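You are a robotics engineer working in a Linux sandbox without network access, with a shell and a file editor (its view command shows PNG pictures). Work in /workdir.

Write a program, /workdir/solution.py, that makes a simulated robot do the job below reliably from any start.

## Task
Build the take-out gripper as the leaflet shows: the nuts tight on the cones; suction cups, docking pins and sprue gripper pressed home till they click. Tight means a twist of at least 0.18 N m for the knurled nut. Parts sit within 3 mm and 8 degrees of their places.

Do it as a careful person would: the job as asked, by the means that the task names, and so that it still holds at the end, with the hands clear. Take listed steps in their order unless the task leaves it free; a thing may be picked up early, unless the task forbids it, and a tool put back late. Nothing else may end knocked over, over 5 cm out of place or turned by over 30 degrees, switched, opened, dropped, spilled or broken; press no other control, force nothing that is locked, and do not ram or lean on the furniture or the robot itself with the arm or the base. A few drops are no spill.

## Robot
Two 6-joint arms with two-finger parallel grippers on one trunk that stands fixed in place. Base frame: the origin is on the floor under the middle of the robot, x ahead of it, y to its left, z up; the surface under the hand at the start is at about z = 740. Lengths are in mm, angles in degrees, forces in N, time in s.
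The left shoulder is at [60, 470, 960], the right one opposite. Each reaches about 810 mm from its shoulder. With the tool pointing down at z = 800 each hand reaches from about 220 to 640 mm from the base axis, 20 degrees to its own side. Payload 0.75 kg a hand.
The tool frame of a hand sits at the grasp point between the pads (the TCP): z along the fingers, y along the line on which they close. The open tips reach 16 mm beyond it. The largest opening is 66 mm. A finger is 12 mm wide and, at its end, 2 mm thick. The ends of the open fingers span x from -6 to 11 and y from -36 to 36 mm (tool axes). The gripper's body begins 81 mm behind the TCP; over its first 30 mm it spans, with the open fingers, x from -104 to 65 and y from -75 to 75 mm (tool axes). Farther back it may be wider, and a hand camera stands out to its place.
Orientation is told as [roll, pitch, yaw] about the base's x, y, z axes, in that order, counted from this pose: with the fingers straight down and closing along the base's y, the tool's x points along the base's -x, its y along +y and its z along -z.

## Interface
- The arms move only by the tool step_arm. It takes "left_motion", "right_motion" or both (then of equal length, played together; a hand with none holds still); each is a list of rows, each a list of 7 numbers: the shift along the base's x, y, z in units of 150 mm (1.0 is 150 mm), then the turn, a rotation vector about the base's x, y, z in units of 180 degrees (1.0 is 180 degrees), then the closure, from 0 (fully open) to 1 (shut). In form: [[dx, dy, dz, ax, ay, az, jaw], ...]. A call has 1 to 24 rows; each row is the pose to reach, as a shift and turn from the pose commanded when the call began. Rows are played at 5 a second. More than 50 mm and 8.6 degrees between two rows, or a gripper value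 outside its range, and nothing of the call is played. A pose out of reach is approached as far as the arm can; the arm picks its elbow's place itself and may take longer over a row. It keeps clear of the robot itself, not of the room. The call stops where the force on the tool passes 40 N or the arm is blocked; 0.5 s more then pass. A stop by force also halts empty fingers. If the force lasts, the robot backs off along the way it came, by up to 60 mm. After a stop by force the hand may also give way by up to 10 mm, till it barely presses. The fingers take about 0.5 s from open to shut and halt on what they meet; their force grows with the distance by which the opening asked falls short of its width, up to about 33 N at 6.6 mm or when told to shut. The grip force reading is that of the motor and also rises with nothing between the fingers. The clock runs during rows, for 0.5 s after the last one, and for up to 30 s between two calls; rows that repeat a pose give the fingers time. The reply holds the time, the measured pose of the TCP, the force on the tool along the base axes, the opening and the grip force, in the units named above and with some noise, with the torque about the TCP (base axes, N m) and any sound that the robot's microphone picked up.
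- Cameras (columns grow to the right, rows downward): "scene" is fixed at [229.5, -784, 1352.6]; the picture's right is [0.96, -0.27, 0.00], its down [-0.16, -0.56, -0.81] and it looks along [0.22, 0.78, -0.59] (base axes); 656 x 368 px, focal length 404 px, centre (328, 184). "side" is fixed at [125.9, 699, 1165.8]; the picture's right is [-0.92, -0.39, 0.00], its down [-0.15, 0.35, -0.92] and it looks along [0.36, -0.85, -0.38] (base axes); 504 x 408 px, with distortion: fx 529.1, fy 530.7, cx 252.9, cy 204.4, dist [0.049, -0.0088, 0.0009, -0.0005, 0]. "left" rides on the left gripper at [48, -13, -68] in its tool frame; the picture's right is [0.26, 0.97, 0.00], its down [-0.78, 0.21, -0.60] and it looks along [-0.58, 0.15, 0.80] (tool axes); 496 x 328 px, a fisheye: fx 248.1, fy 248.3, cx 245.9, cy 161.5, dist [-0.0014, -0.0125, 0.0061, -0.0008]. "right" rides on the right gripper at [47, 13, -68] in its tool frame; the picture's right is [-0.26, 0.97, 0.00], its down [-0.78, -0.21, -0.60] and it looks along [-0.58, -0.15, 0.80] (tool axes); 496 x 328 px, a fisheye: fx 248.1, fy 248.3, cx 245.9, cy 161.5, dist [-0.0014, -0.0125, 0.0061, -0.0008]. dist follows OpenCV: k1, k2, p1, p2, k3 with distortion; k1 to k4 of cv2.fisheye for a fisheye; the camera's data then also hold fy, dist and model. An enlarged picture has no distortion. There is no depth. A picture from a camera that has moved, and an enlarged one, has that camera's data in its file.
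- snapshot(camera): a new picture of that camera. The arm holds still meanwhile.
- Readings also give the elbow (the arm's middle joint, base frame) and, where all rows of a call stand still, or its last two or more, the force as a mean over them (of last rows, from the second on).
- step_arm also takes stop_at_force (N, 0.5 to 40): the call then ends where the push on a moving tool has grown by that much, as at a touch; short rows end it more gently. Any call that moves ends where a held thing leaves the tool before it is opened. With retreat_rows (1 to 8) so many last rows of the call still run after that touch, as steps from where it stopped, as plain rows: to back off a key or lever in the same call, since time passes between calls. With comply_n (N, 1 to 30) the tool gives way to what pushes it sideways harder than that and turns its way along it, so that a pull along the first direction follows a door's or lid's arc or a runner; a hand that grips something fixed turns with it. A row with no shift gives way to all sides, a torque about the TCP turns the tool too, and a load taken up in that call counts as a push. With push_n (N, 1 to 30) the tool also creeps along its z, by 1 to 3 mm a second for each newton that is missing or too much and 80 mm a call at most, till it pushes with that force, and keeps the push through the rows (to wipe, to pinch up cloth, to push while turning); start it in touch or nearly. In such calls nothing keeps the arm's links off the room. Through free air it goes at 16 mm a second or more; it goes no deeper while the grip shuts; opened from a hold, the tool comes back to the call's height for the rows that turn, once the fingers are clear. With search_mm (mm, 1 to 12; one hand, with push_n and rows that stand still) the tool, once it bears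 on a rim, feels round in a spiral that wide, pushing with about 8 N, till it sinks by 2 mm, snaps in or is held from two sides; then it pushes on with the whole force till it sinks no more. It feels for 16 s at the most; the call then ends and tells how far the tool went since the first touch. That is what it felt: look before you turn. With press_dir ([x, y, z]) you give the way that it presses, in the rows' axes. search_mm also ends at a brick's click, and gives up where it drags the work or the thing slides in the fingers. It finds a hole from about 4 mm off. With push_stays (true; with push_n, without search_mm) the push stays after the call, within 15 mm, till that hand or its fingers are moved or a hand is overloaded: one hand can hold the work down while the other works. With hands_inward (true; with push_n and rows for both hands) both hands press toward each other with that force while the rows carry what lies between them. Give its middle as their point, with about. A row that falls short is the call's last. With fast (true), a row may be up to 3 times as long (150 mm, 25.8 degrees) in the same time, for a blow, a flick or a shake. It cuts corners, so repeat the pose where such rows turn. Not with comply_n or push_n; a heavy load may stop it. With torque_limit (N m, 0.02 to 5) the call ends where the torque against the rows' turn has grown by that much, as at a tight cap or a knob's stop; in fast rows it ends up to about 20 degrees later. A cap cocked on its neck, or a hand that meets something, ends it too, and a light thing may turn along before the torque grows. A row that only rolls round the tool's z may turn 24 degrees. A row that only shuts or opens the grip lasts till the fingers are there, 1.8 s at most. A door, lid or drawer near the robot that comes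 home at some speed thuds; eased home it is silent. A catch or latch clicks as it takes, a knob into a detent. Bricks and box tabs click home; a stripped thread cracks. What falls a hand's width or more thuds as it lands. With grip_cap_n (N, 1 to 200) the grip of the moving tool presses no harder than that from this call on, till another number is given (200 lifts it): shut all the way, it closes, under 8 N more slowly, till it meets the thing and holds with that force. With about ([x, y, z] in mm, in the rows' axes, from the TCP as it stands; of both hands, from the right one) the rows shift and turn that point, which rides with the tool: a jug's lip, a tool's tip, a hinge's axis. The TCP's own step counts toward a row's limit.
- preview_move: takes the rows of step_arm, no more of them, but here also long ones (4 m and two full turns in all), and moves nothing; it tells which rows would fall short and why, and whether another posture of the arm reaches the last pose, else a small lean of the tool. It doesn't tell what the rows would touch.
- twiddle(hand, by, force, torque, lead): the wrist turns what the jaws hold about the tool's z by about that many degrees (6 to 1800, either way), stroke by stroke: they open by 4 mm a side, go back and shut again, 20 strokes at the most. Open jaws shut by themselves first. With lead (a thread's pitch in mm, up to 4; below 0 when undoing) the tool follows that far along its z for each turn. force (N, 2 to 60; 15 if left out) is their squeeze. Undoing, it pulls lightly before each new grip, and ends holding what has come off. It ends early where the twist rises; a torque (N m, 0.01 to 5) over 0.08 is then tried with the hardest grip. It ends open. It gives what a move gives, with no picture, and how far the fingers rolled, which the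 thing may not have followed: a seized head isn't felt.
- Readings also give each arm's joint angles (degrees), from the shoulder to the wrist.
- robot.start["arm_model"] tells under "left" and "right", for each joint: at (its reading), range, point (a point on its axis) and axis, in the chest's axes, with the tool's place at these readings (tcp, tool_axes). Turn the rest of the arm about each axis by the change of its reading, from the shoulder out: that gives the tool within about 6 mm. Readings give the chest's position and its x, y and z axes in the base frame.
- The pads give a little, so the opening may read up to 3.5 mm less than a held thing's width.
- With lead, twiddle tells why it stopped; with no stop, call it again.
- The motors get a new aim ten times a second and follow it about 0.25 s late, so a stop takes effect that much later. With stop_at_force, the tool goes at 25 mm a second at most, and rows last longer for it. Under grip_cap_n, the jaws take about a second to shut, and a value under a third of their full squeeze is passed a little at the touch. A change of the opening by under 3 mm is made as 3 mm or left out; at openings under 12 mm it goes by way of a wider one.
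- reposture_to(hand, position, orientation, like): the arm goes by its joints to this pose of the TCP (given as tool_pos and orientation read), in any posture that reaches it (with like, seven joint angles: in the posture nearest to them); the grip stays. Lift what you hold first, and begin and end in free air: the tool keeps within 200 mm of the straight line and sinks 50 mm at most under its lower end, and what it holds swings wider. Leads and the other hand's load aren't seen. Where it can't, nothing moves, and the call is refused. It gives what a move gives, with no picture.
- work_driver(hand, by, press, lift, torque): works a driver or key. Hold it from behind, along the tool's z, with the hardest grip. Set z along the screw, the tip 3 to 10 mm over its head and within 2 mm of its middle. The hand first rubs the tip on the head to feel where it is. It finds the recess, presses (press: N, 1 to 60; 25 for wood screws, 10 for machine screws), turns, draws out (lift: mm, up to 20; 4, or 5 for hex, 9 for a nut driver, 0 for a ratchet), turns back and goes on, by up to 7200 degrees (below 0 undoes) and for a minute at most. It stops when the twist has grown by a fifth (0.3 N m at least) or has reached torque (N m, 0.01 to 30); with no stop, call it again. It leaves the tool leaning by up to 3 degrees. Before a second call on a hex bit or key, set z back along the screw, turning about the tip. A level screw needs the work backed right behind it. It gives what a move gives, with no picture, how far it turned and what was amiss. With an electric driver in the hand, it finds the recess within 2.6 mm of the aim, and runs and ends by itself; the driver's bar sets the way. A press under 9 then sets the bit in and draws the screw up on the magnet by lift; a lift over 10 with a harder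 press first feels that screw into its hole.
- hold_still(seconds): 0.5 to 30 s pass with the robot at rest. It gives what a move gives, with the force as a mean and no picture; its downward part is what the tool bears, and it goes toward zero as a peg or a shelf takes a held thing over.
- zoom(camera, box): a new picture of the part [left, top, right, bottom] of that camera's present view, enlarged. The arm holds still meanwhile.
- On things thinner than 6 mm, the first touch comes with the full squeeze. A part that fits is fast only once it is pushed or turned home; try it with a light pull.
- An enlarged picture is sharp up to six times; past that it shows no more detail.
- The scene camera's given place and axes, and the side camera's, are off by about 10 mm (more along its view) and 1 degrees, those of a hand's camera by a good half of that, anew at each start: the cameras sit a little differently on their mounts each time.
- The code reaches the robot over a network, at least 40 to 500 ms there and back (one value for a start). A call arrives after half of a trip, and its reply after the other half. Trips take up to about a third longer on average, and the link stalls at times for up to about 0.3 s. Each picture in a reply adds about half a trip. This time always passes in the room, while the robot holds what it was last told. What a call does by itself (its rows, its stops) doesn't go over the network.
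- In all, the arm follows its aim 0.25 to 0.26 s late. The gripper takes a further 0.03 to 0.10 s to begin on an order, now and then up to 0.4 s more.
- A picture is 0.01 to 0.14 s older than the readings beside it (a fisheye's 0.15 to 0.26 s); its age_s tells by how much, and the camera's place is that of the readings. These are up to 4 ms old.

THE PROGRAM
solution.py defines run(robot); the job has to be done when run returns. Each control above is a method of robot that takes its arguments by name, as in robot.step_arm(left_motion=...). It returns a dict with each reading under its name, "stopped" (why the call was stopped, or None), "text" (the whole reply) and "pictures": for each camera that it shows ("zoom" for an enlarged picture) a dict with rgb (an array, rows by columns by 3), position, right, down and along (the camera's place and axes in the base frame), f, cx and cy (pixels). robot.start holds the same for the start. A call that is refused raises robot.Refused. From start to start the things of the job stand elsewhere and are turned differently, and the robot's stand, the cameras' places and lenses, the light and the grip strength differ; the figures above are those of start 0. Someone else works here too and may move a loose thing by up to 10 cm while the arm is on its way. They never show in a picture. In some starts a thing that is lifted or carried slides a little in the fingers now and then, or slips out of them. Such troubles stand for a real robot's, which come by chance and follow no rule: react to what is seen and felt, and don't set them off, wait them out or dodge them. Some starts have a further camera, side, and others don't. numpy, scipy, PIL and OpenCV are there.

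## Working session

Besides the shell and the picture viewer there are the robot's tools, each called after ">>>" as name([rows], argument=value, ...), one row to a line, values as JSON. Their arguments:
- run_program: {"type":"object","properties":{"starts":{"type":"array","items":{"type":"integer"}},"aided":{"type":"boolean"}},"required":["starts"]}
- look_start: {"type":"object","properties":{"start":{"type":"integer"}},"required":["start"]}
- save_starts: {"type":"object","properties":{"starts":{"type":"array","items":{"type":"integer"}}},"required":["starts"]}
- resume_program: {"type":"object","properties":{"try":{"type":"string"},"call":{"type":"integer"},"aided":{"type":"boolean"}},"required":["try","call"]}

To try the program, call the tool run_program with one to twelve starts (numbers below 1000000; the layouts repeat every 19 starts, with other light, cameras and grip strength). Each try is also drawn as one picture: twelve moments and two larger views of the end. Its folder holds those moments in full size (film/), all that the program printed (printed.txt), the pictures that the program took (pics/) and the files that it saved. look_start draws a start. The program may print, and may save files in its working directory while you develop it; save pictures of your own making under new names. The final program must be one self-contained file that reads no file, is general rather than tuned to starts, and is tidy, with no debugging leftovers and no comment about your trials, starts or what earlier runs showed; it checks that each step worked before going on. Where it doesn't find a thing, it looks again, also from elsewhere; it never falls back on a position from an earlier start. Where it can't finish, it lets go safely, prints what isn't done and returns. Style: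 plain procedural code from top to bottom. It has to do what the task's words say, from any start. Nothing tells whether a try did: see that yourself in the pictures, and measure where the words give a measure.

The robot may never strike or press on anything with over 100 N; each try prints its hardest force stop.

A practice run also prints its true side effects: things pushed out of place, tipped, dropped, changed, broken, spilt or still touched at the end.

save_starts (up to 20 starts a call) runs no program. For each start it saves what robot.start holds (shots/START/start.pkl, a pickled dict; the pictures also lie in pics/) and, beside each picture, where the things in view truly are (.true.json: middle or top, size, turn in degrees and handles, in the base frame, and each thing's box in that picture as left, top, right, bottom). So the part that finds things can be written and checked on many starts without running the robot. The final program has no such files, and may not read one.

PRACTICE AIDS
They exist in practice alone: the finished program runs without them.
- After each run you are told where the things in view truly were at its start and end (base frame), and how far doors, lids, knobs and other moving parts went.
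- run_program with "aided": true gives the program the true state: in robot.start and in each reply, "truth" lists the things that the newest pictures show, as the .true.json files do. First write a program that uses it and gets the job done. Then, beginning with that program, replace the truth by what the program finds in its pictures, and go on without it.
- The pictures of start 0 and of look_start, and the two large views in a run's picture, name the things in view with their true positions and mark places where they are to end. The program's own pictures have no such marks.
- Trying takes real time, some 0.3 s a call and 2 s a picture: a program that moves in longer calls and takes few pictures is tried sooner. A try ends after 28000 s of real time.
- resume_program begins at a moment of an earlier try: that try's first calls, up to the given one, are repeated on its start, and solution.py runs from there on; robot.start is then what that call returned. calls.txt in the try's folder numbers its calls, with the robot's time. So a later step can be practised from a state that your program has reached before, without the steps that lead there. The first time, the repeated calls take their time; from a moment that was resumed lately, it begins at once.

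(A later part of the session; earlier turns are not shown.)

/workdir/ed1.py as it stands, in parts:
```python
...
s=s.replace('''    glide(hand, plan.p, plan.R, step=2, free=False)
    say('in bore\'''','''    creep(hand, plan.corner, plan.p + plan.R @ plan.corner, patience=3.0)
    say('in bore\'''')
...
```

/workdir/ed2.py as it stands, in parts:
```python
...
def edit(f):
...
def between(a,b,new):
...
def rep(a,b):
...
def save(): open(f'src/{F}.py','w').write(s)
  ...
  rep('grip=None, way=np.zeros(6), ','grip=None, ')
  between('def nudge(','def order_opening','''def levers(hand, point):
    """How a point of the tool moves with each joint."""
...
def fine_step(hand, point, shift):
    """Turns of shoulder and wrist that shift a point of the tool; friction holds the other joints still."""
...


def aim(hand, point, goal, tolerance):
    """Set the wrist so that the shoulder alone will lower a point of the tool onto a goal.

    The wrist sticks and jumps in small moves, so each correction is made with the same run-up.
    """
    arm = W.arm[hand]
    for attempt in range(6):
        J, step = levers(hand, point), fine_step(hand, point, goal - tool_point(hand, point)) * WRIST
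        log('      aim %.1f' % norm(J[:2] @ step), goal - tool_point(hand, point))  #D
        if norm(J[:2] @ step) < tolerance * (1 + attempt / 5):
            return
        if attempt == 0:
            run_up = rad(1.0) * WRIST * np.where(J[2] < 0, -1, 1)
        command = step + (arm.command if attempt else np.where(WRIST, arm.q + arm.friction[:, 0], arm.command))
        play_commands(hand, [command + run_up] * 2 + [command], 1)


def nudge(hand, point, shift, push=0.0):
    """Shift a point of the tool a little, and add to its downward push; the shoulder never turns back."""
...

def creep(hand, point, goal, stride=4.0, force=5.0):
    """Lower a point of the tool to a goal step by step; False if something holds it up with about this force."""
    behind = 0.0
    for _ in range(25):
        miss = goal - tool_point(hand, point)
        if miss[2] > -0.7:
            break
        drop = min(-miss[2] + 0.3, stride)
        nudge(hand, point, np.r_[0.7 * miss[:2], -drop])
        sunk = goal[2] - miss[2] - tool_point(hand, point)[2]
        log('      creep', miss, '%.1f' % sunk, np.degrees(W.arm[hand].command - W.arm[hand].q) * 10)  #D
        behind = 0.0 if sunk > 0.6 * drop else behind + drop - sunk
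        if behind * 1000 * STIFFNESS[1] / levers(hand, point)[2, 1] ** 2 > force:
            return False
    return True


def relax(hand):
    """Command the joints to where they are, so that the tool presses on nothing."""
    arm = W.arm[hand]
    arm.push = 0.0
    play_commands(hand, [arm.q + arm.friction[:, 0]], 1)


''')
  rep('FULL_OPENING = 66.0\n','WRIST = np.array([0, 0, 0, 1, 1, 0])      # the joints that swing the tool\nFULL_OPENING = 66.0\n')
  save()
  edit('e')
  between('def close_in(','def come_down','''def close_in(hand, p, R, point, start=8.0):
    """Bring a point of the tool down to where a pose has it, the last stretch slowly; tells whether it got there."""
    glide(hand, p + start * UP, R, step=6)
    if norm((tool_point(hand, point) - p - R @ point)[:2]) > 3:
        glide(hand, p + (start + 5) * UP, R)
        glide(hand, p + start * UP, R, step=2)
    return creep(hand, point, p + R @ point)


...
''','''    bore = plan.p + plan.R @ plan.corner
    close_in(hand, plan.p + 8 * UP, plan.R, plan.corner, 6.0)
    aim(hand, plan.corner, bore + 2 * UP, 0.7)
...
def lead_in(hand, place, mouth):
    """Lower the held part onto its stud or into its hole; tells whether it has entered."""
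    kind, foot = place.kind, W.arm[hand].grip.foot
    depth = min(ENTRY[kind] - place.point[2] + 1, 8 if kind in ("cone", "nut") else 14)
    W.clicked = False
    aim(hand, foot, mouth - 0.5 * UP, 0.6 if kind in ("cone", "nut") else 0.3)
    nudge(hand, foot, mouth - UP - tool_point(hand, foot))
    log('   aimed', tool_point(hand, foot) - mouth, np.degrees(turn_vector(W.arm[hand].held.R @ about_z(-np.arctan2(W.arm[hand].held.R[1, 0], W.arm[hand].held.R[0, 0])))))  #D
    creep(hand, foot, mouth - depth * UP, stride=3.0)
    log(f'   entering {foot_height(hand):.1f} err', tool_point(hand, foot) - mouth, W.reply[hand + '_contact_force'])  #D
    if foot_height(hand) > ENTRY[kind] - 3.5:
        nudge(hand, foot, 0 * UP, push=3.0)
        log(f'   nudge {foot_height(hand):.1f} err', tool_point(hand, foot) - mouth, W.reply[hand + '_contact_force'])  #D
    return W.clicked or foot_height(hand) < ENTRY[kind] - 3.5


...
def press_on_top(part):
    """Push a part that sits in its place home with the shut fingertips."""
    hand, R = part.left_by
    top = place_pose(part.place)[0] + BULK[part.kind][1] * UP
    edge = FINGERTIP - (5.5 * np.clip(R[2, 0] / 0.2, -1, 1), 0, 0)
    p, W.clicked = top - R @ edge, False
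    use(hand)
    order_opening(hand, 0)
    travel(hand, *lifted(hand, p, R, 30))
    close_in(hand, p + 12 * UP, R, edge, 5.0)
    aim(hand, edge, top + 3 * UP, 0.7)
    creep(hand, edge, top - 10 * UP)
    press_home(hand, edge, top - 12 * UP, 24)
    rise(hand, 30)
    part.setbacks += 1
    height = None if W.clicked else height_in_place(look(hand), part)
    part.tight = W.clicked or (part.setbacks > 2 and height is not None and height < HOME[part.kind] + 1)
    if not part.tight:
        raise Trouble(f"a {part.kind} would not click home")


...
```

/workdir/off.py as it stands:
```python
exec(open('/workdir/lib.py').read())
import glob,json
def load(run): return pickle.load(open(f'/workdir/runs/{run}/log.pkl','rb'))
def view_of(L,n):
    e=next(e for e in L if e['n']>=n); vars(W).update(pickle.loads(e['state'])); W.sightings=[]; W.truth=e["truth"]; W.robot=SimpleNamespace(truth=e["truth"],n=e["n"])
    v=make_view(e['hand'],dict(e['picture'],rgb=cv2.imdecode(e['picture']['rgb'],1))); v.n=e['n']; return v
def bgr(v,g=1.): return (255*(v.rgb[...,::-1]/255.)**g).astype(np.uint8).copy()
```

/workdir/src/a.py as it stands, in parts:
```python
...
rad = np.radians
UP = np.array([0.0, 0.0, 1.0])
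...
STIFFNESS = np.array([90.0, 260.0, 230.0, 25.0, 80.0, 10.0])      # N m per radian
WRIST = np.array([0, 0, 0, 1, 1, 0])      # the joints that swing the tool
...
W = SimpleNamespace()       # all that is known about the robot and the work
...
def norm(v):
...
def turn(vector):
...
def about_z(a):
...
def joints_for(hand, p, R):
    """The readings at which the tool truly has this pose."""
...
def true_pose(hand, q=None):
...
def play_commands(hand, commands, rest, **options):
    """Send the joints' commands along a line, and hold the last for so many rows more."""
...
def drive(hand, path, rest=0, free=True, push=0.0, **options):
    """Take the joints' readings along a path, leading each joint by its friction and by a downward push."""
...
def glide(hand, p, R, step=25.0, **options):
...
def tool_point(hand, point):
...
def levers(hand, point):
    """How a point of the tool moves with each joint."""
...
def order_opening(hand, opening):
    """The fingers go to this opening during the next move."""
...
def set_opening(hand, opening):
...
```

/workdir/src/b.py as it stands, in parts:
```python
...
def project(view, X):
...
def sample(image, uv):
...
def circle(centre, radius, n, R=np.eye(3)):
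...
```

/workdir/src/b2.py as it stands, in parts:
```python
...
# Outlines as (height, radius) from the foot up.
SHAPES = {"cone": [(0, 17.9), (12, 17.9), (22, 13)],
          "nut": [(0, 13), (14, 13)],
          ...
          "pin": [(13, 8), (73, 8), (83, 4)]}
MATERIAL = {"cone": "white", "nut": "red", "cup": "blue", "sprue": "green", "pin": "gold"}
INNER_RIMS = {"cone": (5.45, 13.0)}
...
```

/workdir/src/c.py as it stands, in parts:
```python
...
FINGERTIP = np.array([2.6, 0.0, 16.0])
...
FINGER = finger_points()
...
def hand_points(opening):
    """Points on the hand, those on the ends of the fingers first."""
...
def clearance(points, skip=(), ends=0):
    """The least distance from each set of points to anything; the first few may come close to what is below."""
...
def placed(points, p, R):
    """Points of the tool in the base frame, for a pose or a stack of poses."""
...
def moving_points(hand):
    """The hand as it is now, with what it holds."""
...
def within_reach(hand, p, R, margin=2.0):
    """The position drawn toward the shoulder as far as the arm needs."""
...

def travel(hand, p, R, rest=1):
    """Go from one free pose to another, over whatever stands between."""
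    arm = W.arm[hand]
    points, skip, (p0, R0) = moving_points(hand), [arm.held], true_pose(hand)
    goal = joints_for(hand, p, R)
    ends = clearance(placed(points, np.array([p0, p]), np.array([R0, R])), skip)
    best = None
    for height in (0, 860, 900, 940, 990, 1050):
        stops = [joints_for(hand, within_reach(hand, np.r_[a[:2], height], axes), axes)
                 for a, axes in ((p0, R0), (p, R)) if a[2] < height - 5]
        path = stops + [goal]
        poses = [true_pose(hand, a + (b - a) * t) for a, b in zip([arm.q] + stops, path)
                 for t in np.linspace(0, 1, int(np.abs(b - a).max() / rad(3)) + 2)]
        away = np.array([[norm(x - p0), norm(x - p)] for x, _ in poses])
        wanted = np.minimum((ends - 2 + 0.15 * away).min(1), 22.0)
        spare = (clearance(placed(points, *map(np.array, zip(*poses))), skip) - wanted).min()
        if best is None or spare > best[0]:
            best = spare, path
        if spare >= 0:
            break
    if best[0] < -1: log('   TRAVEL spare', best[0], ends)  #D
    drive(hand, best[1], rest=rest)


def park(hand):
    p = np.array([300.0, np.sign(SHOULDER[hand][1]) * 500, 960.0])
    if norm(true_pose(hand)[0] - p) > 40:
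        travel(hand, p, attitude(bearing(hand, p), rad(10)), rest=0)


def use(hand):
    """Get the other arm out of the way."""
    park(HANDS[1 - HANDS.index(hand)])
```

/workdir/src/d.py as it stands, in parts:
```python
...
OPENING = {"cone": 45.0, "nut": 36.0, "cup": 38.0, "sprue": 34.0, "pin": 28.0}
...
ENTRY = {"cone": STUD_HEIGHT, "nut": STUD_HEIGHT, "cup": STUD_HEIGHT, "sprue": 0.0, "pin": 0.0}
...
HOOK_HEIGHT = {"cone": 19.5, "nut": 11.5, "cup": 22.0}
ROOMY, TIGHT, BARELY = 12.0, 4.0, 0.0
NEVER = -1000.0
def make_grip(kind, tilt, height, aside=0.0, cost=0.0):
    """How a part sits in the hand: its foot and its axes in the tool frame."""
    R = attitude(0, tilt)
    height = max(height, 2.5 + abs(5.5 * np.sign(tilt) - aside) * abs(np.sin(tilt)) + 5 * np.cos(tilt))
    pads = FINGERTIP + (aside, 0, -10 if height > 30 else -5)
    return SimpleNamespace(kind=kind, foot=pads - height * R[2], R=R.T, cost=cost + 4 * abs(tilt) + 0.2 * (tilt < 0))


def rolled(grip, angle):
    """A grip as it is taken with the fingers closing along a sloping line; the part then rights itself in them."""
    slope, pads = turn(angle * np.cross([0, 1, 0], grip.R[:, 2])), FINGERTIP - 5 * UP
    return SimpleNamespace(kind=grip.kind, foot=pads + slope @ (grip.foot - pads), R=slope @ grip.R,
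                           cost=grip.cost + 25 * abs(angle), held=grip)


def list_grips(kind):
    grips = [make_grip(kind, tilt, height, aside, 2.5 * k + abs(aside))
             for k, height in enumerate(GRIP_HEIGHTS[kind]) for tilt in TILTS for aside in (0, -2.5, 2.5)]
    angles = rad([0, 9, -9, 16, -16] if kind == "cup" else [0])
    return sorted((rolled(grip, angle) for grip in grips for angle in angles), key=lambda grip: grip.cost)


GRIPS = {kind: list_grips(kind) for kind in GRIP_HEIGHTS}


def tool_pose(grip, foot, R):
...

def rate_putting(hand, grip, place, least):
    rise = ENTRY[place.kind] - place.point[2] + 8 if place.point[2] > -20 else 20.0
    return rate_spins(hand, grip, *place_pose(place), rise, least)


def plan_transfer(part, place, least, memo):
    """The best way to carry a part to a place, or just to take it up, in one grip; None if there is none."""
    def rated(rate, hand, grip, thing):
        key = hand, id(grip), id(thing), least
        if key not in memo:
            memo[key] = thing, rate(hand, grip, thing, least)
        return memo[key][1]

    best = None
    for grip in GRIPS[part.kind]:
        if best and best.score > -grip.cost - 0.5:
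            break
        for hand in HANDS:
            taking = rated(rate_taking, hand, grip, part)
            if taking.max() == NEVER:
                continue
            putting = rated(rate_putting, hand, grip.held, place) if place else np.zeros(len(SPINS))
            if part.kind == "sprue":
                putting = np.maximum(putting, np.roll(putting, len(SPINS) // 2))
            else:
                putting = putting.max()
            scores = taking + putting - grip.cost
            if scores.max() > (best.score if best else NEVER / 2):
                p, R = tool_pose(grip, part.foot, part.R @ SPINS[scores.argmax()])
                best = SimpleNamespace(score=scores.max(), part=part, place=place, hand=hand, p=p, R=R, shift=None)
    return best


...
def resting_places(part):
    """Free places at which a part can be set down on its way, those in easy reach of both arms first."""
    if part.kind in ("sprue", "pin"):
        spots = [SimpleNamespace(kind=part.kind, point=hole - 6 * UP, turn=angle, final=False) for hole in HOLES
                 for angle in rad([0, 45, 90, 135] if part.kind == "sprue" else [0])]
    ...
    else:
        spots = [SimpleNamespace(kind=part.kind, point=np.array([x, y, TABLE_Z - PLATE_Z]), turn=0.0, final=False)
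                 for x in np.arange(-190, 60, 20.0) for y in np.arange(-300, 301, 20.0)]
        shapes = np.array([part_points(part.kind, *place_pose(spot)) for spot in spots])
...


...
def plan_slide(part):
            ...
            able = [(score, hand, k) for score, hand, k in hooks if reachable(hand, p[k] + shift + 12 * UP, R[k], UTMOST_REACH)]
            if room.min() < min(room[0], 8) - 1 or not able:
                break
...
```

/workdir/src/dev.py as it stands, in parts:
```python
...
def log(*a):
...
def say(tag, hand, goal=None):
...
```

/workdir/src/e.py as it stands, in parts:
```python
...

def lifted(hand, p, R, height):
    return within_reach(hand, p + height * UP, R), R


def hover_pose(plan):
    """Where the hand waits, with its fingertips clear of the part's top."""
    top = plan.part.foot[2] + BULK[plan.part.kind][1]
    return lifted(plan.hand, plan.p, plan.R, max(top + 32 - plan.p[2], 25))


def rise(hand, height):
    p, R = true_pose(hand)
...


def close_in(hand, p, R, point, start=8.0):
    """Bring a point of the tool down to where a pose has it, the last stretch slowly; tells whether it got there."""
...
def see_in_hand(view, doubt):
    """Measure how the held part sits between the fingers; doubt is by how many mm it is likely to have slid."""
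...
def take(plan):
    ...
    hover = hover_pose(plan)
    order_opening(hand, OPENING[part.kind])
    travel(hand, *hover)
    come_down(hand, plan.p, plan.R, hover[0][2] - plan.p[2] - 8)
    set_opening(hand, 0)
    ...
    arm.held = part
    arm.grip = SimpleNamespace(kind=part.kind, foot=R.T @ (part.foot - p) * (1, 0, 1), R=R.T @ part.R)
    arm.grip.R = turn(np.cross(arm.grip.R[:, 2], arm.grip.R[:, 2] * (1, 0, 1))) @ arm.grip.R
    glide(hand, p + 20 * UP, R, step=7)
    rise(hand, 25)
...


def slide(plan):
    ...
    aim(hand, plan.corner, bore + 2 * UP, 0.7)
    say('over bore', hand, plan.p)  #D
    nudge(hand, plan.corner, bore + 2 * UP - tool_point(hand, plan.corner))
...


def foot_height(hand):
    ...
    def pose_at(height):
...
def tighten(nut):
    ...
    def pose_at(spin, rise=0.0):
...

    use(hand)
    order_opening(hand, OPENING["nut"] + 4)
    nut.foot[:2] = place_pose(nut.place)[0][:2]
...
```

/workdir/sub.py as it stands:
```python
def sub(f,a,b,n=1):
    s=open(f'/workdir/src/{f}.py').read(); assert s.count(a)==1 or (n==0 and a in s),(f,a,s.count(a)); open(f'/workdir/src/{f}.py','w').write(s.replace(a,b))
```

```bash
cd /workdir && cat > ed5.py <<'EOF'
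from ed2 import *
edit('a')
between('def aim(','def nudge','')
between('def creep(','def relax','''def creep(hand, point, goal, stride=4.0, force=5.0):
    """Lower a point of the tool to a goal step by step; False if something holds it up with about this force."""
    behind = 0.0
    for _ in range(25):
        miss = goal - tool_point(hand, point)
        if miss[2] > -0.7:
            break
        drop = min(-miss[2] + 0.3, stride)
        nudge(hand, point, np.r_[0.7 * miss[:2], -drop])
        sunk = goal[2] - miss[2] - tool_point(hand, point)[2]
        log('      creep', miss, '%.1f' % sunk, np.degrees(W.arm[hand].command - W.arm[hand].q) * 10)  #D
        behind = 0.0 if sunk > 0.6 * drop else behind + drop - sunk
        if behind * 1000 * STIFFNESS[1] / levers(hand, point)[2, 1] ** 2 > force:
            return False
    return True


def steer(hand, point, goal, tolerance):
    """Turn the wrist till a point of the tool is over a goal; it sticks and jumps, so this may take a few tries."""
    for _ in range(6):
        miss = goal - tool_point(hand, point)
        log('      steer', miss)  #D
        if norm(miss[:2]) < tolerance or miss[2] > -1.0:
            return
        nudge(hand, point, miss * (0.8, 0.8, 0))


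def stir(hand, point, goal, radius, drop):
    """Swing a point of the tool once round a small circle about a goal while its command sinks."""
    miss = goal - tool_point(hand, point)
    centre = W.arm[hand].command + fine_step(hand, point, np.r_[0.7 * miss[:2], -drop])
    ring = [centre + WRIST * fine_step(hand, point, shift) for shift in circle(0 * UP, radius, 8)[0]]
    play_commands(hand, ring + ring[:1] + [centre], 1)


''')
save()

edit('c')
between('def travel(','def park','''def travel(hand, p, R, rest=1):
    """Go from one free pose to another, over whatever stands between, and slowly where there is little room."""
    arm = W.arm[hand]
    points, (p0, R0), best = moving_points(hand), true_pose(hand), None
    for height in (0, 860, 900, 940, 990, 1050):
        stops = [joints_for(hand, within_reach(hand, np.r_[a[:2], height], axes), axes)
                 for a, axes in ((p0, R0), (p, R)) if a[2] < height - 5]
        stops = [arm.q] + stops + [joints_for(hand, p, R)]
        path = np.vstack([arm.q] + [np.linspace(a, b, int(np.abs(b - a).max() / rad(2.5)) + 2)[1:]
                                    for a, b in zip(stops, stops[1:])])
        shapes = placed(points, *map(np.array, zip(*(true_pose(hand, q) for q in path))))
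        gone = np.r_[0, np.cumsum(np.linalg.norm(np.diff(shapes[:, ::7], axis=0), axis=2).max(1))]
        room, from_ends = clearance(shapes, [arm.held]), np.array([gone, gone[-1] - gone])
        spare = (room - np.minimum((room[[0, -1], None] - 2 + 0.15 * from_ends).min(0), 25.0)).min()
        if best is None or spare > best[0]:
            best = spare, path, gone, np.minimum(room - 3, 10 + 0.4 * from_ends.min(0))
        if spare >= 0:
            break
    spare, path, gone, pace = best
    if spare < -1: log('   TRAVEL spare', spare, room[[0, -1]])  #D
    pace = np.clip(pace, 7, 22 if arm.held else 44)
    rows = np.r_[0, np.cumsum(np.diff(gone) / np.minimum(pace[1:], pace[:-1]))]
    times = np.linspace(0, rows[-1], int(rows[-1]) + 2)[1:]
    drive(hand, np.column_stack([np.interp(times, rows, joint) for joint in path.T]), rest=rest)


def lifted(hand, p, R, height):
    return within_reach(hand, p + height * UP, R), R


def rise(hand, height):
    p, R = true_pose(hand)
    glide(hand, *lifted(hand, p, R, height), step=10, rest=2)


def change_opening(hand, opening):
    """Open or shut the empty fingers, higher up if they would meet something."""
    arm = W.arm[hand]
    if abs(arm.gap - opening) < 2:
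        return order_opening(hand, opening)
    fingers = np.array([hand_points(gap)[:2 * len(FINGER)] for gap in np.linspace(arm.gap, opening, 5)])
    for _ in range(3):
        room = clearance(placed(fingers, *true_pose(hand)))
        if room.min() < min(room[0], 10) - 1:
            rise(hand, 25)
    set_opening(hand, opening)


''')
save()

edit('d')
between('def rolled(','def list_grips','''def rolled(grip, angle):
    """The grip with the fingers closing along a sloping line, which a soft part allows."""
    slope = turn(angle * np.cross([0, 1, 0], grip.R[:, 2]))
    return SimpleNamespace(kind=grip.kind, foot=PADS + slope @ (grip.foot - PADS), R=slope @ grip.R,
                           cost=grip.cost + 25 * abs(angle))


def seated(kind, foot, R):
    """The grip that the pads make of a pose: the part midway between them and, unless it is soft, square to them."""
    along = (PADS - foot) @ R[:, 2]
    middle = (foot + along * R[:, 2]) * (1, 0, 1)
    if kind != "cup":
        R = turn(np.cross(R[:, 2], R[:, 2] * (1, 0, 1))) @ R
    return SimpleNamespace(kind=kind, foot=middle - along * R[:, 2], R=R)


''')
rep('hand, grip.held, place','hand, grip, place')
rep('ROOMY, TIGHT','PADS = FINGERTIP - 5 * UP\nROOMY, TIGHT')
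rep('np.arange(-190, 60, 20.0)','np.arange(-150, 60, 20.0)')
rep('''            if room.min() < min(room[0], 8) - 1 or not able:''','''            near_edge = part.foot[0] + shift[0] < min(part.foot[0], W.plate[0] - 170) - 1
            if room.min() < min(room[0], 8) - 1 or near_edge or not able:''')
rep('''    return SimpleNamespace(kind=kind, foot=pads - height * R[2], R=R.T, cost=cost + 4 * abs(tilt) + 0.2 * (tilt < 0))''',
'''    end_on = 10 * max(tilt - rad(15), 0) * (height > 30)
    return SimpleNamespace(kind=kind, foot=pads - height * R[2], R=R.T, cost=cost + 4 * abs(tilt) + 0.2 * (tilt < 0) + end_on)''')
save()

edit('b2')
between('SHAPES = {','MATERIAL =','''SHAPES = {"cone": [(0, 17.95), (12, 17.95), (22, 13.05)],
          "nut": [(0, 13), (14, 13)],
          "cup": [(0, 8.9), (13, 8.9), (13.01, 12.9), (17.5, 7.4), (26, 14.2)],
          "sprue": [(12, 10.92), (58, 10.92)],
          "pin": [(13, 7.96), (73, 7.96), (83, 3.96)]}
''')
save()

edit('e')
between('def lifted(','def hover_pose','')
between('def rise(','def close_in','')
rep('max(top + 32 - plan.p[2], 25)','max(top + 40 - plan.p[2], 25)')
rep('hover[0][2] - plan.p[2] - 8)','hover[0][2] - plan.p[2] - 16)')
rep('''    order_opening(hand, OPENING[part.kind])
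    travel''','''    change_opening(hand, OPENING[part.kind])
    travel''')
between('''    arm.grip = SimpleNamespace(kind=part.kind, foot=R.T @ (part.foot - p)''','''    glide(hand, p + 20''','''    arm.grip = seated(part.kind, R.T @ (part.foot - p), R.T @ part.R)
''')
s=s.replace('''    order_opening(hand, 0)
''','''    change_opening(hand, 0)
''')
rep('''    order_opening(hand, OPENING["nut"] + 4)''','''    change_opening(hand, OPENING["nut"] + 4)''')
between('''    close_in(hand, plan.p + 8 * UP, plan.R, plan.corner, 6.0)''','''    say('in bore\'''','''    close_in(hand, plan.p + 7 * UP, plan.R, plan.corner, 6.0)
    steer(hand, plan.corner, bore + 3 * UP, 1.0)
    say('over bore', hand, plan.p)  #D
    creep(hand, plan.corner, bore, force=2.5)
''')
rep('''    aim(hand, edge, top + 3 * UP, 0.7)
''','''    steer(hand, edge, top + 5 * UP, 1.0)
''')
between('def lead_in(','def lead_home','''def lead_in(hand, place, mouth):
    """Lower the held part onto its stud or into its hole, stirring it lightly on the rim; tells whether it has entered."""
    kind, foot = place.kind, W.arm[hand].grip.foot
    depth = min(ENTRY[kind] - place.point[2] + 1, 8 if kind in ("cone", "nut") else 14)
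    W.clicked = False
    steer(hand, foot, mouth, 0.7)
    log('   aimed', tool_point(hand, foot) - mouth)  #D
    creep(hand, foot, mouth - 4 * UP, stride=2.0, force=1.5)
    for radius in (1.5, 2.5, 3.5, 4.5, 0):
        log(f'   entering {foot_height(hand):.1f} err', tool_point(hand, foot) - mouth, W.reply[hand + '_contact_force'], radius)  #D
        if foot_height(hand) < ENTRY[kind] - 3.2:
            creep(hand, foot, np.r_[(mouth + tool_point(hand, foot))[:2] / 2, mouth[2] - depth], stride=3.0)
            log(f'   sunk {foot_height(hand):.1f} err', tool_point(hand, foot) - mouth, W.reply[hand + '_contact_force'])  #D
            return W.clicked or foot_height(hand) < ENTRY[kind] - 4.5
        if radius:
            stir(hand, foot, mouth, radius, 1.0)
    return False


''')
rep('close_in(hand, *pose_at(entry + 5), arm.grip.foot, 7.0)','close_in(hand, *pose_at(entry + 4), arm.grip.foot)')
rep('FEELERS = [(0, 0), (0, 0)] + [1.5 * about_z(angle)[:2, 0] for angle in rad([0, 180, 60, 240, 120, 300])]','FEELERS = [(0, 0), (0, 0)] + [2.0 * about_z(angle)[:2, 0] for angle in rad([0, 180, 90, 270])]')
save()
edit('f')
rep('''        order_opening(hand, OPENING[kind])
''','''        change_opening(hand, OPENING[kind])
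''')
save()
EOF
python3 ed5.py && cat > dot.py <<'EOF'
exec(open('ih.py').read().split("if __name__")[0])
R=pickle.load(open('ih4.pkl','rb')); out=[]
for x in [x for x in R if x['kind']=='cup' and x['true']<=1 and x['ok']][::3]:
    v=view_of(load(x['d']),x['n']); see_in_hand(v,1.0); P=W.arm[v.hand].held
    hs=np.arange(14,27,.25); uv=project(v,P.foot+np.outer(hs,P.R[:,2]))[0]
    g=cv2.GaussianBlur(v.rgb[...,2],(0,0),2.5); k=sample(g,uv[None])[0].argmin()
    r=np.arange(0,4,.4); prof=[np.mean(sample(v.looks['blue'],project(v,circle(P.foot+hs[k]*P.R[:,2],q,12,P.R)[0])[0][None])) for q in r]
    b=[np.mean(sample(v.rgb[...,2].copy(),project(v,circle(P.foot+hs[k]*P.R[:,2],q,12,P.R)[0])[0][None])) for q in r]
    print(round(x['tooltilt']),hs[k],np.round(prof,1)[::2],np.round(b).astype(int))
EOF
python3 dot.py | head -12
```

```text
Traceback (most recent call last):
  File "/workdir/ed5.py", line 141, in <module>
    s=s.replace('''    order_opening(hand, 0)
      ^
NameError: name 's' is not defined
python3.13: can't open file '/workdir/dot.py': [Errno 2] No such file or directory
```

```bash
cd /workdir && ls && wc -l src/*.py && cat ed2.py && cat ed5.py
```

```text
aims.py
build.py
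cups.py
det.pkl
ed1.py
ed2.py
ed3.py
ed4.py
ed5.py
fr.py
hard.py
hard2.py
hard3.py
hist.py
ih.py
ih2.pkl
ih2.py
ih3.py
ih4.pkl
ih4.py
ins.py
jw.pkl
jw.py
jw2.py
jw3.py
lay.py
lib.py
mont.py
off.py
old
p0.py
path.py
pics
runs
seg.sh
shots
shp.py
sim0.py
sim1.py
sim2.py
sim3.py
sim4.py
sim5.py
solution.py
src
start0
sub.py
summ.py
t1.py
t10.py
t11.py
t2.py
t3.py
t4.py
t5.py
t6.py
t7.py
t8.py
t9.py
v
x.py
   381 src/a.py
   271 src/b.py
   253 src/b2.py
   168 src/c.py
   259 src/d.py
    56 src/dev.py
   479 src/e.py
   113 src/f.py
    20 src/x1.py
    35 src/x2.py
    34 src/x3.py
    13 src/x4.py
    84 src/xlib.py
  2166 total
from sub import sub
def edit(f):
    global s,F
    F=f; s=open(f'src/{f}.py').read()
def between(a,b,new):
    global s
    i=s.index(a); j=s.index(b,i) if b else len(s); s=s[:i]+new+s[j:]
def rep(a,b):
    global s
    assert s.count(a)==1,(a,s.count(a)); s=s.replace(a,b)
def save(): open(f'src/{F}.py','w').write(s)
if __name__=='__main__':
  edit('a')
  rep('arm.command, arm.push, arm.way = arm.q.copy(), 0.0, np.zeros(6)','arm.command, arm.push = arm.q.copy(), 0.0')
  rep('arm.push, arm.way = push, np.where(way, way, arm.way)','arm.push = push')
  rep('grip=None, way=np.zeros(6), ','grip=None, ')
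  between('def nudge(','def order_opening','''def levers(hand, point):
    """How a point of the tool moves with each joint."""
    q = W.arm[hand].q
    p, R, axes, pivots = chain(hand, q + joint_errors(hand, q))
    return np.cross(axes, p + R @ point - pivots).T


def fine_step(hand, point, shift):
    """Turns of shoulder and wrist that shift a point of the tool; friction holds the other joints still."""
    J = levers(hand, point) * (0, 1, 0, 1, 1, 0)
    return np.linalg.solve(J.T @ J + 100 * np.eye(6), J.T @ shift)


def aim(hand, point, goal, tolerance):
    """Set the wrist so that the shoulder alone will lower a point of the tool onto a goal.

    The wrist sticks and jumps in small moves, so each correction is made with the same run-up.
    """
    arm = W.arm[hand]
    for attempt in range(6):
        J, step = levers(hand, point), fine_step(hand, point, goal - tool_point(hand, point)) * WRIST
        log('      aim %.1f' % norm(J[:2] @ step), goal - tool_point(hand, point))  #D
        if norm(J[:2] @ step) < tolerance * (1 + attempt / 5):
            return
        if attempt == 0:
            run_up = rad(1.0) * WRIST * np.where(J[2] < 0, -1, 1)
        command = step + (arm.command if attempt else np.where(WRIST, arm.q + arm.friction[:, 0], arm.command))
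        play_commands(hand, [command + run_up] * 2 + [command], 1)


def nudge(hand, point, shift, push=0.0):
    """Shift a point of the tool a little, and add to its downward push; the shoulder never turns back."""
    arm, step = W.arm[hand], fine_step(hand, point, shift)
    step[1] = max(step[1], 0.0)
    play_commands(hand, [arm.command + step + push * give_under_push(hand, arm.q)], 2 if push else 1)


def creep(hand, point, goal, stride=4.0, force=5.0):
    """Lower a point of the tool to a goal step by step; False if something holds it up with about this force."""
    behind = 0.0
    for _ in range(25):
        miss = goal - tool_point(hand, point)
        if miss[2] > -0.7:
            break
        drop = min(-miss[2] + 0.3, stride)
        nudge(hand, point, np.r_[0.7 * miss[:2], -drop])
        sunk = goal[2] - miss[2] - tool_point(hand, point)[2]
        log('      creep', miss, '%.1f' % sunk, np.degrees(W.arm[hand].command - W.arm[hand].q) * 10)  #D
        behind = 0.0 if sunk > 0.6 * drop else behind + drop - sunk
        if behind * 1000 * STIFFNESS[1] / levers(hand, point)[2, 1] ** 2 > force:
            return False
    return True


def relax(hand):
    """Command the joints to where they are, so that the tool presses on nothing."""
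    arm = W.arm[hand]
    arm.push = 0.0
    play_commands(hand, [arm.q + arm.friction[:, 0]], 1)


''')
  rep('FULL_OPENING = 66.0\n','WRIST = np.array([0, 0, 0, 1, 1, 0])      # the joints that swing the tool\nFULL_OPENING = 66.0\n')
  save()
  edit('e')
  between('def close_in(','def come_down','''def close_in(hand, p, R, point, start=8.0):
    """Bring a point of the tool down to where a pose has it, the last stretch slowly; tells whether it got there."""
    glide(hand, p + start * UP, R, step=6)
    if norm((tool_point(hand, point) - p - R @ point)[:2]) > 3:
        glide(hand, p + (start + 5) * UP, R)
        glide(hand, p + start * UP, R, step=2)
    return creep(hand, point, p + R @ point)


''')
  rep('close_in(hand, p, R, FINGERTIP, 1.0)','close_in(hand, p, R, FINGERTIP, 12.0)')
  rep('''    close_in(hand, plan.p + 6 * UP, plan.R, plan.corner, 0.7, 6.0)
''','''    bore = plan.p + plan.R @ plan.corner
    close_in(hand, plan.p + 8 * UP, plan.R, plan.corner, 6.0)
    aim(hand, plan.corner, bore + 2 * UP, 0.7)
''')
  rep('creep(hand, plan.corner, plan.p + plan.R @ plan.corner, patience=3.0)','''nudge(hand, plan.corner, bore + 2 * UP - tool_point(hand, plan.corner))
    creep(hand, plan.corner, bore, force=2.5)''')
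  between('def press_home(','def let_go(','''def press_home(hand, point, floor, hardest):
    """Push straight down, harder and harder, till there is a click or a point of the tool has sunk to a floor point."""
    before = tool_point(hand, point)
    for _ in range(0, hardest, 4):
        here = tool_point(hand, point)
        if W.clicked or here[2] < floor[2]:
            break
        nudge(hand, point, np.r_[0.5 * (floor - here)[:2], min(here[2] - before[2], 0.0)], push=4.0)
        before = here
        say(f'push {_ + 4} {tool_point(hand, point)[2] - W.plate[2]:.1f} {(floor - tool_point(hand, point))[:2]}', hand)  #D
    relax(hand)


def lead_in(hand, place, mouth):
    """Lower the held part onto its stud or into its hole; tells whether it has entered."""
    kind, foot = place.kind, W.arm[hand].grip.foot
    depth = min(ENTRY[kind] - place.point[2] + 1, 8 if kind in ("cone", "nut") else 14)
    W.clicked = False
    aim(hand, foot, mouth - 0.5 * UP, 0.6 if kind in ("cone", "nut") else 0.3)
    nudge(hand, foot, mouth - UP - tool_point(hand, foot))
    log('   aimed', tool_point(hand, foot) - mouth, np.degrees(turn_vector(W.arm[hand].held.R @ about_z(-np.arctan2(W.arm[hand].held.R[1, 0], W.arm[hand].held.R[0, 0])))))  #D
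    creep(hand, foot, mouth - depth * UP, stride=3.0)
    log(f'   entering {foot_height(hand):.1f} err', tool_point(hand, foot) - mouth, W.reply[hand + '_contact_force'])  #D
    if foot_height(hand) > ENTRY[kind] - 3.5:
        nudge(hand, foot, 0 * UP, push=3.0)
        log(f'   nudge {foot_height(hand):.1f} err', tool_point(hand, foot) - mouth, W.reply[hand + '_contact_force'])  #D
    return W.clicked or foot_height(hand) < ENTRY[kind] - 3.5


def lead_home(hand, place, pose_at):
    """Take a part that has entered all the way down; tells whether it can be let go there."""
    kind, foot = place.kind, W.arm[hand].grip.foot
    if kind in ("cone", "nut"):
        end = THREAD_START if kind == "nut" else HOME[kind]
        glide(hand, *pose_at(end + 8), step=5, free=False)
        glide(hand, *pose_at(end - 1), step=3, free=False, rest=1)
        if foot_height(hand) > end + 1.5:
            nudge(hand, foot, 0 * UP, push=5.0)
        relax(hand)
        say(f'lowered {foot_height(hand):.1f}', hand, pose_at(end)[0])  #D
        return foot_height(hand) < end + 4
    p, R = pose_at(HOME[kind] - 3)
    press_home(hand, foot, p + R @ foot, 20 * place.final)
    return W.clicked or not place.final or (kind != "sprue" and foot_height(hand) < HOME[kind] + 5)


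def press_on_top(part):
    """Push a part that sits in its place home with the shut fingertips."""
    hand, R = part.left_by
    top = place_pose(part.place)[0] + BULK[part.kind][1] * UP
    edge = FINGERTIP - (5.5 * np.clip(R[2, 0] / 0.2, -1, 1), 0, 0)
    p, W.clicked = top - R @ edge, False
    use(hand)
    order_opening(hand, 0)
    travel(hand, *lifted(hand, p, R, 30))
    close_in(hand, p + 12 * UP, R, edge, 5.0)
    aim(hand, edge, top + 3 * UP, 0.7)
    creep(hand, edge, top - 10 * UP)
    press_home(hand, edge, top - 12 * UP, 24)
    rise(hand, 30)
    part.setbacks += 1
    height = None if W.clicked else height_in_place(look(hand), part)
    part.tight = W.clicked or (part.setbacks > 2 and height is not None and height < HOME[part.kind] + 1)
    if not part.tight:
        raise Trouble(f"a {part.kind} would not click home")


''')
  rep('''    part.place = place if place.final else None
    set_opening(hand, OPENING[part.kind])
    p, R = true_pose(hand)
''','''    set_opening(hand, OPENING[part.kind])
    p, R = true_pose(hand)
    if place.final:
        part.place, part.left_by, part.setbacks = place, (hand, R), 0
        part.tight = part.kind == "cone" or (part.kind != "nut" and W.clicked)
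''')
  rep('''    close_in(hand, *pose_at(place.point[2] + 4), foot, 2.0, 6.0)
    creep(hand, foot, np.r_[0, 0, TABLE_Z - 2], stride=1.5, patience=2.5)
''','''    close_in(hand, *pose_at(place.point[2] + 3), foot)
    creep(hand, foot, np.r_[tool_point(hand, foot)[:2], TABLE_Z - 2], stride=1.5, force=2.5)
''')
  between('''        close_in(hand, *pose_at(entry + 2)''','''        shot(arm.held''','''        close_in(hand, *pose_at(entry + 5), arm.grip.foot, 7.0)
        p, R = pose_at(entry)
        if lead_in(hand, place, p + R @ arm.grip.foot) and lead_home(hand, place, pose_at):
            return let_go(hand, place)
''')
  save()
  edit('f')
  between('def slack_nuts','def run(','''def slack_parts(kind):
    return [part for part in W.parts if part.kind == kind and part.place and not part.tight]


def work_on(kind):
    if not slack_parts(kind):
        advance(kind)
    elif kind == "nut":
        tighten(slack_parts(kind)[0])
    else:
        press_on_top(slack_parts(kind)[0])


def assemble():
    if 'BLOB' not in globals():  #D
        survey()  #D
    checkpoint('survey')  #D
    for kind in ("cone", "nut", "sprue", "cup", "pin"):
        if ONLY and kind not in ONLY: continue  #D
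        persist(lambda: work_on(kind), lambda: not open_places(kind) and not slack_parts(kind), 10)
        checkpoint(kind)  #D


''')
  rep('''        if part.place:
            height_in_place(look(plan.hand), part)
    part.setbacks -= 1
''','''        if part.place:
            height_in_place(look(plan.hand), part)
    part.setbacks = max(part.setbacks - 1, 0)
''')
  save()
from ed2 import *
edit('a')
between('def aim(','def nudge','')
between('def creep(','def relax','''def creep(hand, point, goal, stride=4.0, force=5.0):
    """Lower a point of the tool to a goal step by step; False if something holds it up with about this force."""
    behind = 0.0
    for _ in range(25):
        miss = goal - tool_point(hand, point)
        if miss[2] > -0.7:
            break
        drop = min(-miss[2] + 0.3, stride)
        nudge(hand, point, np.r_[0.7 * miss[:2], -drop])
        sunk = goal[2] - miss[2] - tool_point(hand, point)[2]
        log('      creep', miss, '%.1f' % sunk, np.degrees(W.arm[hand].command - W.arm[hand].q) * 10)  #D
        behind = 0.0 if sunk > 0.6 * drop else behind + drop - sunk
        if behind * 1000 * STIFFNESS[1] / levers(hand, point)[2, 1] ** 2 > force:
            return False
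    return True


def steer(hand, point, goal, tolerance):
    """Turn the wrist till a point of the tool is over a goal; it sticks and jumps, so this may take a few tries."""
    for _ in range(6):
        miss = goal - tool_point(hand, point)
        log('      steer', miss)  #D
        if norm(miss[:2]) < tolerance or miss[2] > -1.0:
            return
        nudge(hand, point, miss * (0.8, 0.8, 0))


def stir(hand, point, goal, radius, drop):
    """Swing a point of the tool once round a small circle about a goal while its command sinks."""
    miss = goal - tool_point(hand, point)
    centre = W.arm[hand].command + fine_step(hand, point, np.r_[0.7 * miss[:2], -drop])
    ring = [centre + WRIST * fine_step(hand, point, shift) for shift in circle(0 * UP, radius, 8)[0]]
    play_commands(hand, ring + ring[:1] + [centre], 1)


''')
save()

edit('c')
between('def travel(','def park','''def travel(hand, p, R, rest=1):
    """Go from one free pose to another, over whatever stands between, and slowly where there is little room."""
    arm = W.arm[hand]
    points, (p0, R0), best = moving_points(hand), true_pose(hand), None
    for height in (0, 860, 900, 940, 990, 1050):
        stops = [joints_for(hand, within_reach(hand, np.r_[a[:2], height], axes), axes)
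                 for a, axes in ((p0, R0), (p, R)) if a[2] < height - 5]
        stops = [arm.q] + stops + [joints_for(hand, p, R)]
        path = np.vstack([arm.q] + [np.linspace(a, b, int(np.abs(b - a).max() / rad(2.5)) + 2)[1:]
                                    for a, b in zip(stops, stops[1:])])
        shapes = placed(points, *map(np.array, zip(*(true_pose(hand, q) for q in path))))
        gone = np.r_[0, np.cumsum(np.linalg.norm(np.diff(shapes[:, ::7], axis=0), axis=2).max(1))]
        room, from_ends = clearance(shapes, [arm.held]), np.array([gone, gone[-1] - gone])
        spare = (room - np.minimum((room[[0, -1], None] - 2 + 0.15 * from_ends).min(0), 25.0)).min()
        if best is None or spare > best[0]:
            best = spare, path, gone, np.minimum(room - 3, 10 + 0.4 * from_ends.min(0))
        if spare >= 0:
            break
    spare, path, gone, pace = best
    if spare < -1: log('   TRAVEL spare', spare, room[[0, -1]])  #D
    pace = np.clip(pace, 7, 22 if arm.held else 44)
    rows = np.r_[0, np.cumsum(np.diff(gone) / np.minimum(pace[1:], pace[:-1]))]
    times = np.linspace(0, rows[-1], int(rows[-1]) + 2)[1:]
    drive(hand, np.column_stack([np.interp(times, rows, joint) for joint in path.T]), rest=rest)


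def lifted(hand, p, R, height):
    return within_reach(hand, p + height * UP, R), R


def rise(hand, height):
    p, R = true_pose(hand)
    glide(hand, *lifted(hand, p, R, height), step=10, rest=2)


def change_opening(hand, opening):
    """Open or shut the empty fingers, higher up if they would meet something."""
    arm = W.arm[hand]
    if abs(arm.gap - opening) < 2:
        return order_opening(hand, opening)
    fingers = np.array([hand_points(gap)[:2 * len(FINGER)] for gap in np.linspace(arm.gap, opening, 5)])
    for _ in range(3):
        room = clearance(placed(fingers, *true_pose(hand)))
        if room.min() < min(room[0], 10) - 1:
            rise(hand, 25)
    set_opening(hand, opening)


''')
save()

edit('d')
between('def rolled(','def list_grips','''def rolled(grip, angle):
    """The grip with the fingers closing along a sloping line, which a soft part allows."""
    slope = turn(angle * np.cross([0, 1, 0], grip.R[:, 2]))
    return SimpleNamespace(kind=grip.kind, foot=PADS + slope @ (grip.foot - PADS), R=slope @ grip.R,
                           cost=grip.cost + 25 * abs(angle))


def seated(kind, foot, R):
    """The grip that the pads make of a pose: the part midway between them and, unless it is soft, square to them."""
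    along = (PADS - foot) @ R[:, 2]
    middle = (foot + along * R[:, 2]) * (1, 0, 1)
    if kind != "cup":
        R = turn(np.cross(R[:, 2], R[:, 2] * (1, 0, 1))) @ R
    return SimpleNamespace(kind=kind, foot=middle - along * R[:, 2], R=R)


''')
rep('hand, grip.held, place','hand, grip, place')
rep('ROOMY, TIGHT','PADS = FINGERTIP - 5 * UP\nROOMY, TIGHT')
rep('np.arange(-190, 60, 20.0)','np.arange(-150, 60, 20.0)')
rep('''            if room.min() < min(room[0], 8) - 1 or not able:''','''            near_edge = part.foot[0] + shift[0] < min(part.foot[0], W.plate[0] - 170) - 1
            if room.min() < min(room[0], 8) - 1 or near_edge or not able:''')
rep('''    return SimpleNamespace(kind=kind, foot=pads - height * R[2], R=R.T, cost=cost + 4 * abs(tilt) + 0.2 * (tilt < 0))''',
'''    end_on = 10 * max(tilt - rad(15), 0) * (height > 30)
    return SimpleNamespace(kind=kind, foot=pads - height * R[2], R=R.T, cost=cost + 4 * abs(tilt) + 0.2 * (tilt < 0) + end_on)''')
save()

edit('b2')
between('SHAPES = {','MATERIAL =','''SHAPES = {"cone": [(0, 17.95), (12, 17.95), (22, 13.05)],
          "nut": [(0, 13), (14, 13)],
          "cup": [(0, 8.9), (13, 8.9), (13.01, 12.9), (17.5, 7.4), (26, 14.2)],
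          "sprue": [(12, 10.92), (58, 10.92)],
          "pin": [(13, 7.96), (73, 7.96), (83, 3.96)]}
''')
save()

edit('e')
between('def lifted(','def hover_pose','')
between('def rise(','def close_in','')
rep('max(top + 32 - plan.p[2], 25)','max(top + 40 - plan.p[2], 25)')
rep('hover[0][2] - plan.p[2] - 8)','hover[0][2] - plan.p[2] - 16)')
rep('''    order_opening(hand, OPENING[part.kind])
    travel''','''    change_opening(hand, OPENING[part.kind])
    travel''')
between('''    arm.grip = SimpleNamespace(kind=part.kind, foot=R.T @ (part.foot - p)''','''    glide(hand, p + 20''','''    arm.grip = seated(part.kind, R.T @ (part.foot - p), R.T @ part.R)
''')
s=s.replace('''    order_opening(hand, 0)
''','''    change_opening(hand, 0)
''')
rep('''    order_opening(hand, OPENING["nut"] + 4)''','''    change_opening(hand, OPENING["nut"] + 4)''')
between('''    close_in(hand, plan.p + 8 * UP, plan.R, plan.corner, 6.0)''','''    say('in bore\'''','''    close_in(hand, plan.p + 7 * UP, plan.R, plan.corner, 6.0)
    steer(hand, plan.corner, bore + 3 * UP, 1.0)
    say('over bore', hand, plan.p)  #D
    creep(hand, plan.corner, bore, force=2.5)
''')
rep('''    aim(hand, edge, top + 3 * UP, 0.7)
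''','''    steer(hand, edge, top + 5 * UP, 1.0)
''')
between('def lead_in(','def lead_home','''def lead_in(hand, place, mouth):
    """Lower the held part onto its stud or into its hole, stirring it lightly on the rim; tells whether it has entered."""
    kind, foot = place.kind, W.arm[hand].grip.foot
    depth = min(ENTRY[kind] - place.point[2] + 1, 8 if kind in ("cone", "nut") else 14)
    W.clicked = False
    steer(hand, foot, mouth, 0.7)
    log('   aimed', tool_point(hand, foot) - mouth)  #D
    creep(hand, foot, mouth - 4 * UP, stride=2.0, force=1.5)
    for radius in (1.5, 2.5, 3.5, 4.5, 0):
        log(f'   entering {foot_height(hand):.1f} err', tool_point(hand, foot) - mouth, W.reply[hand + '_contact_force'], radius)  #D
        if foot_height(hand) < ENTRY[kind] - 3.2:
            creep(hand, foot, np.r_[(mouth + tool_point(hand, foot))[:2] / 2, mouth[2] - depth], stride=3.0)
            log(f'   sunk {foot_height(hand):.1f} err', tool_point(hand, foot) - mouth, W.reply[hand + '_contact_force'])  #D
            return W.clicked or foot_height(hand) < ENTRY[kind] - 4.5
        if radius:
            stir(hand, foot, mouth, radius, 1.0)
    return False


''')
rep('close_in(hand, *pose_at(entry + 5), arm.grip.foot, 7.0)','close_in(hand, *pose_at(entry + 4), arm.grip.foot)')
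rep('FEELERS = [(0, 0), (0, 0)] + [1.5 * about_z(angle)[:2, 0] for angle in rad([0, 180, 60, 240, 120, 300])]','FEELERS = [(0, 0), (0, 0)] + [2.0 * about_z(angle)[:2, 0] for angle in rad([0, 180, 90, 270])]')
save()
edit('f')
rep('''        order_opening(hand, OPENING[kind])
''','''        change_opening(hand, OPENING[kind])
''')
save()
```

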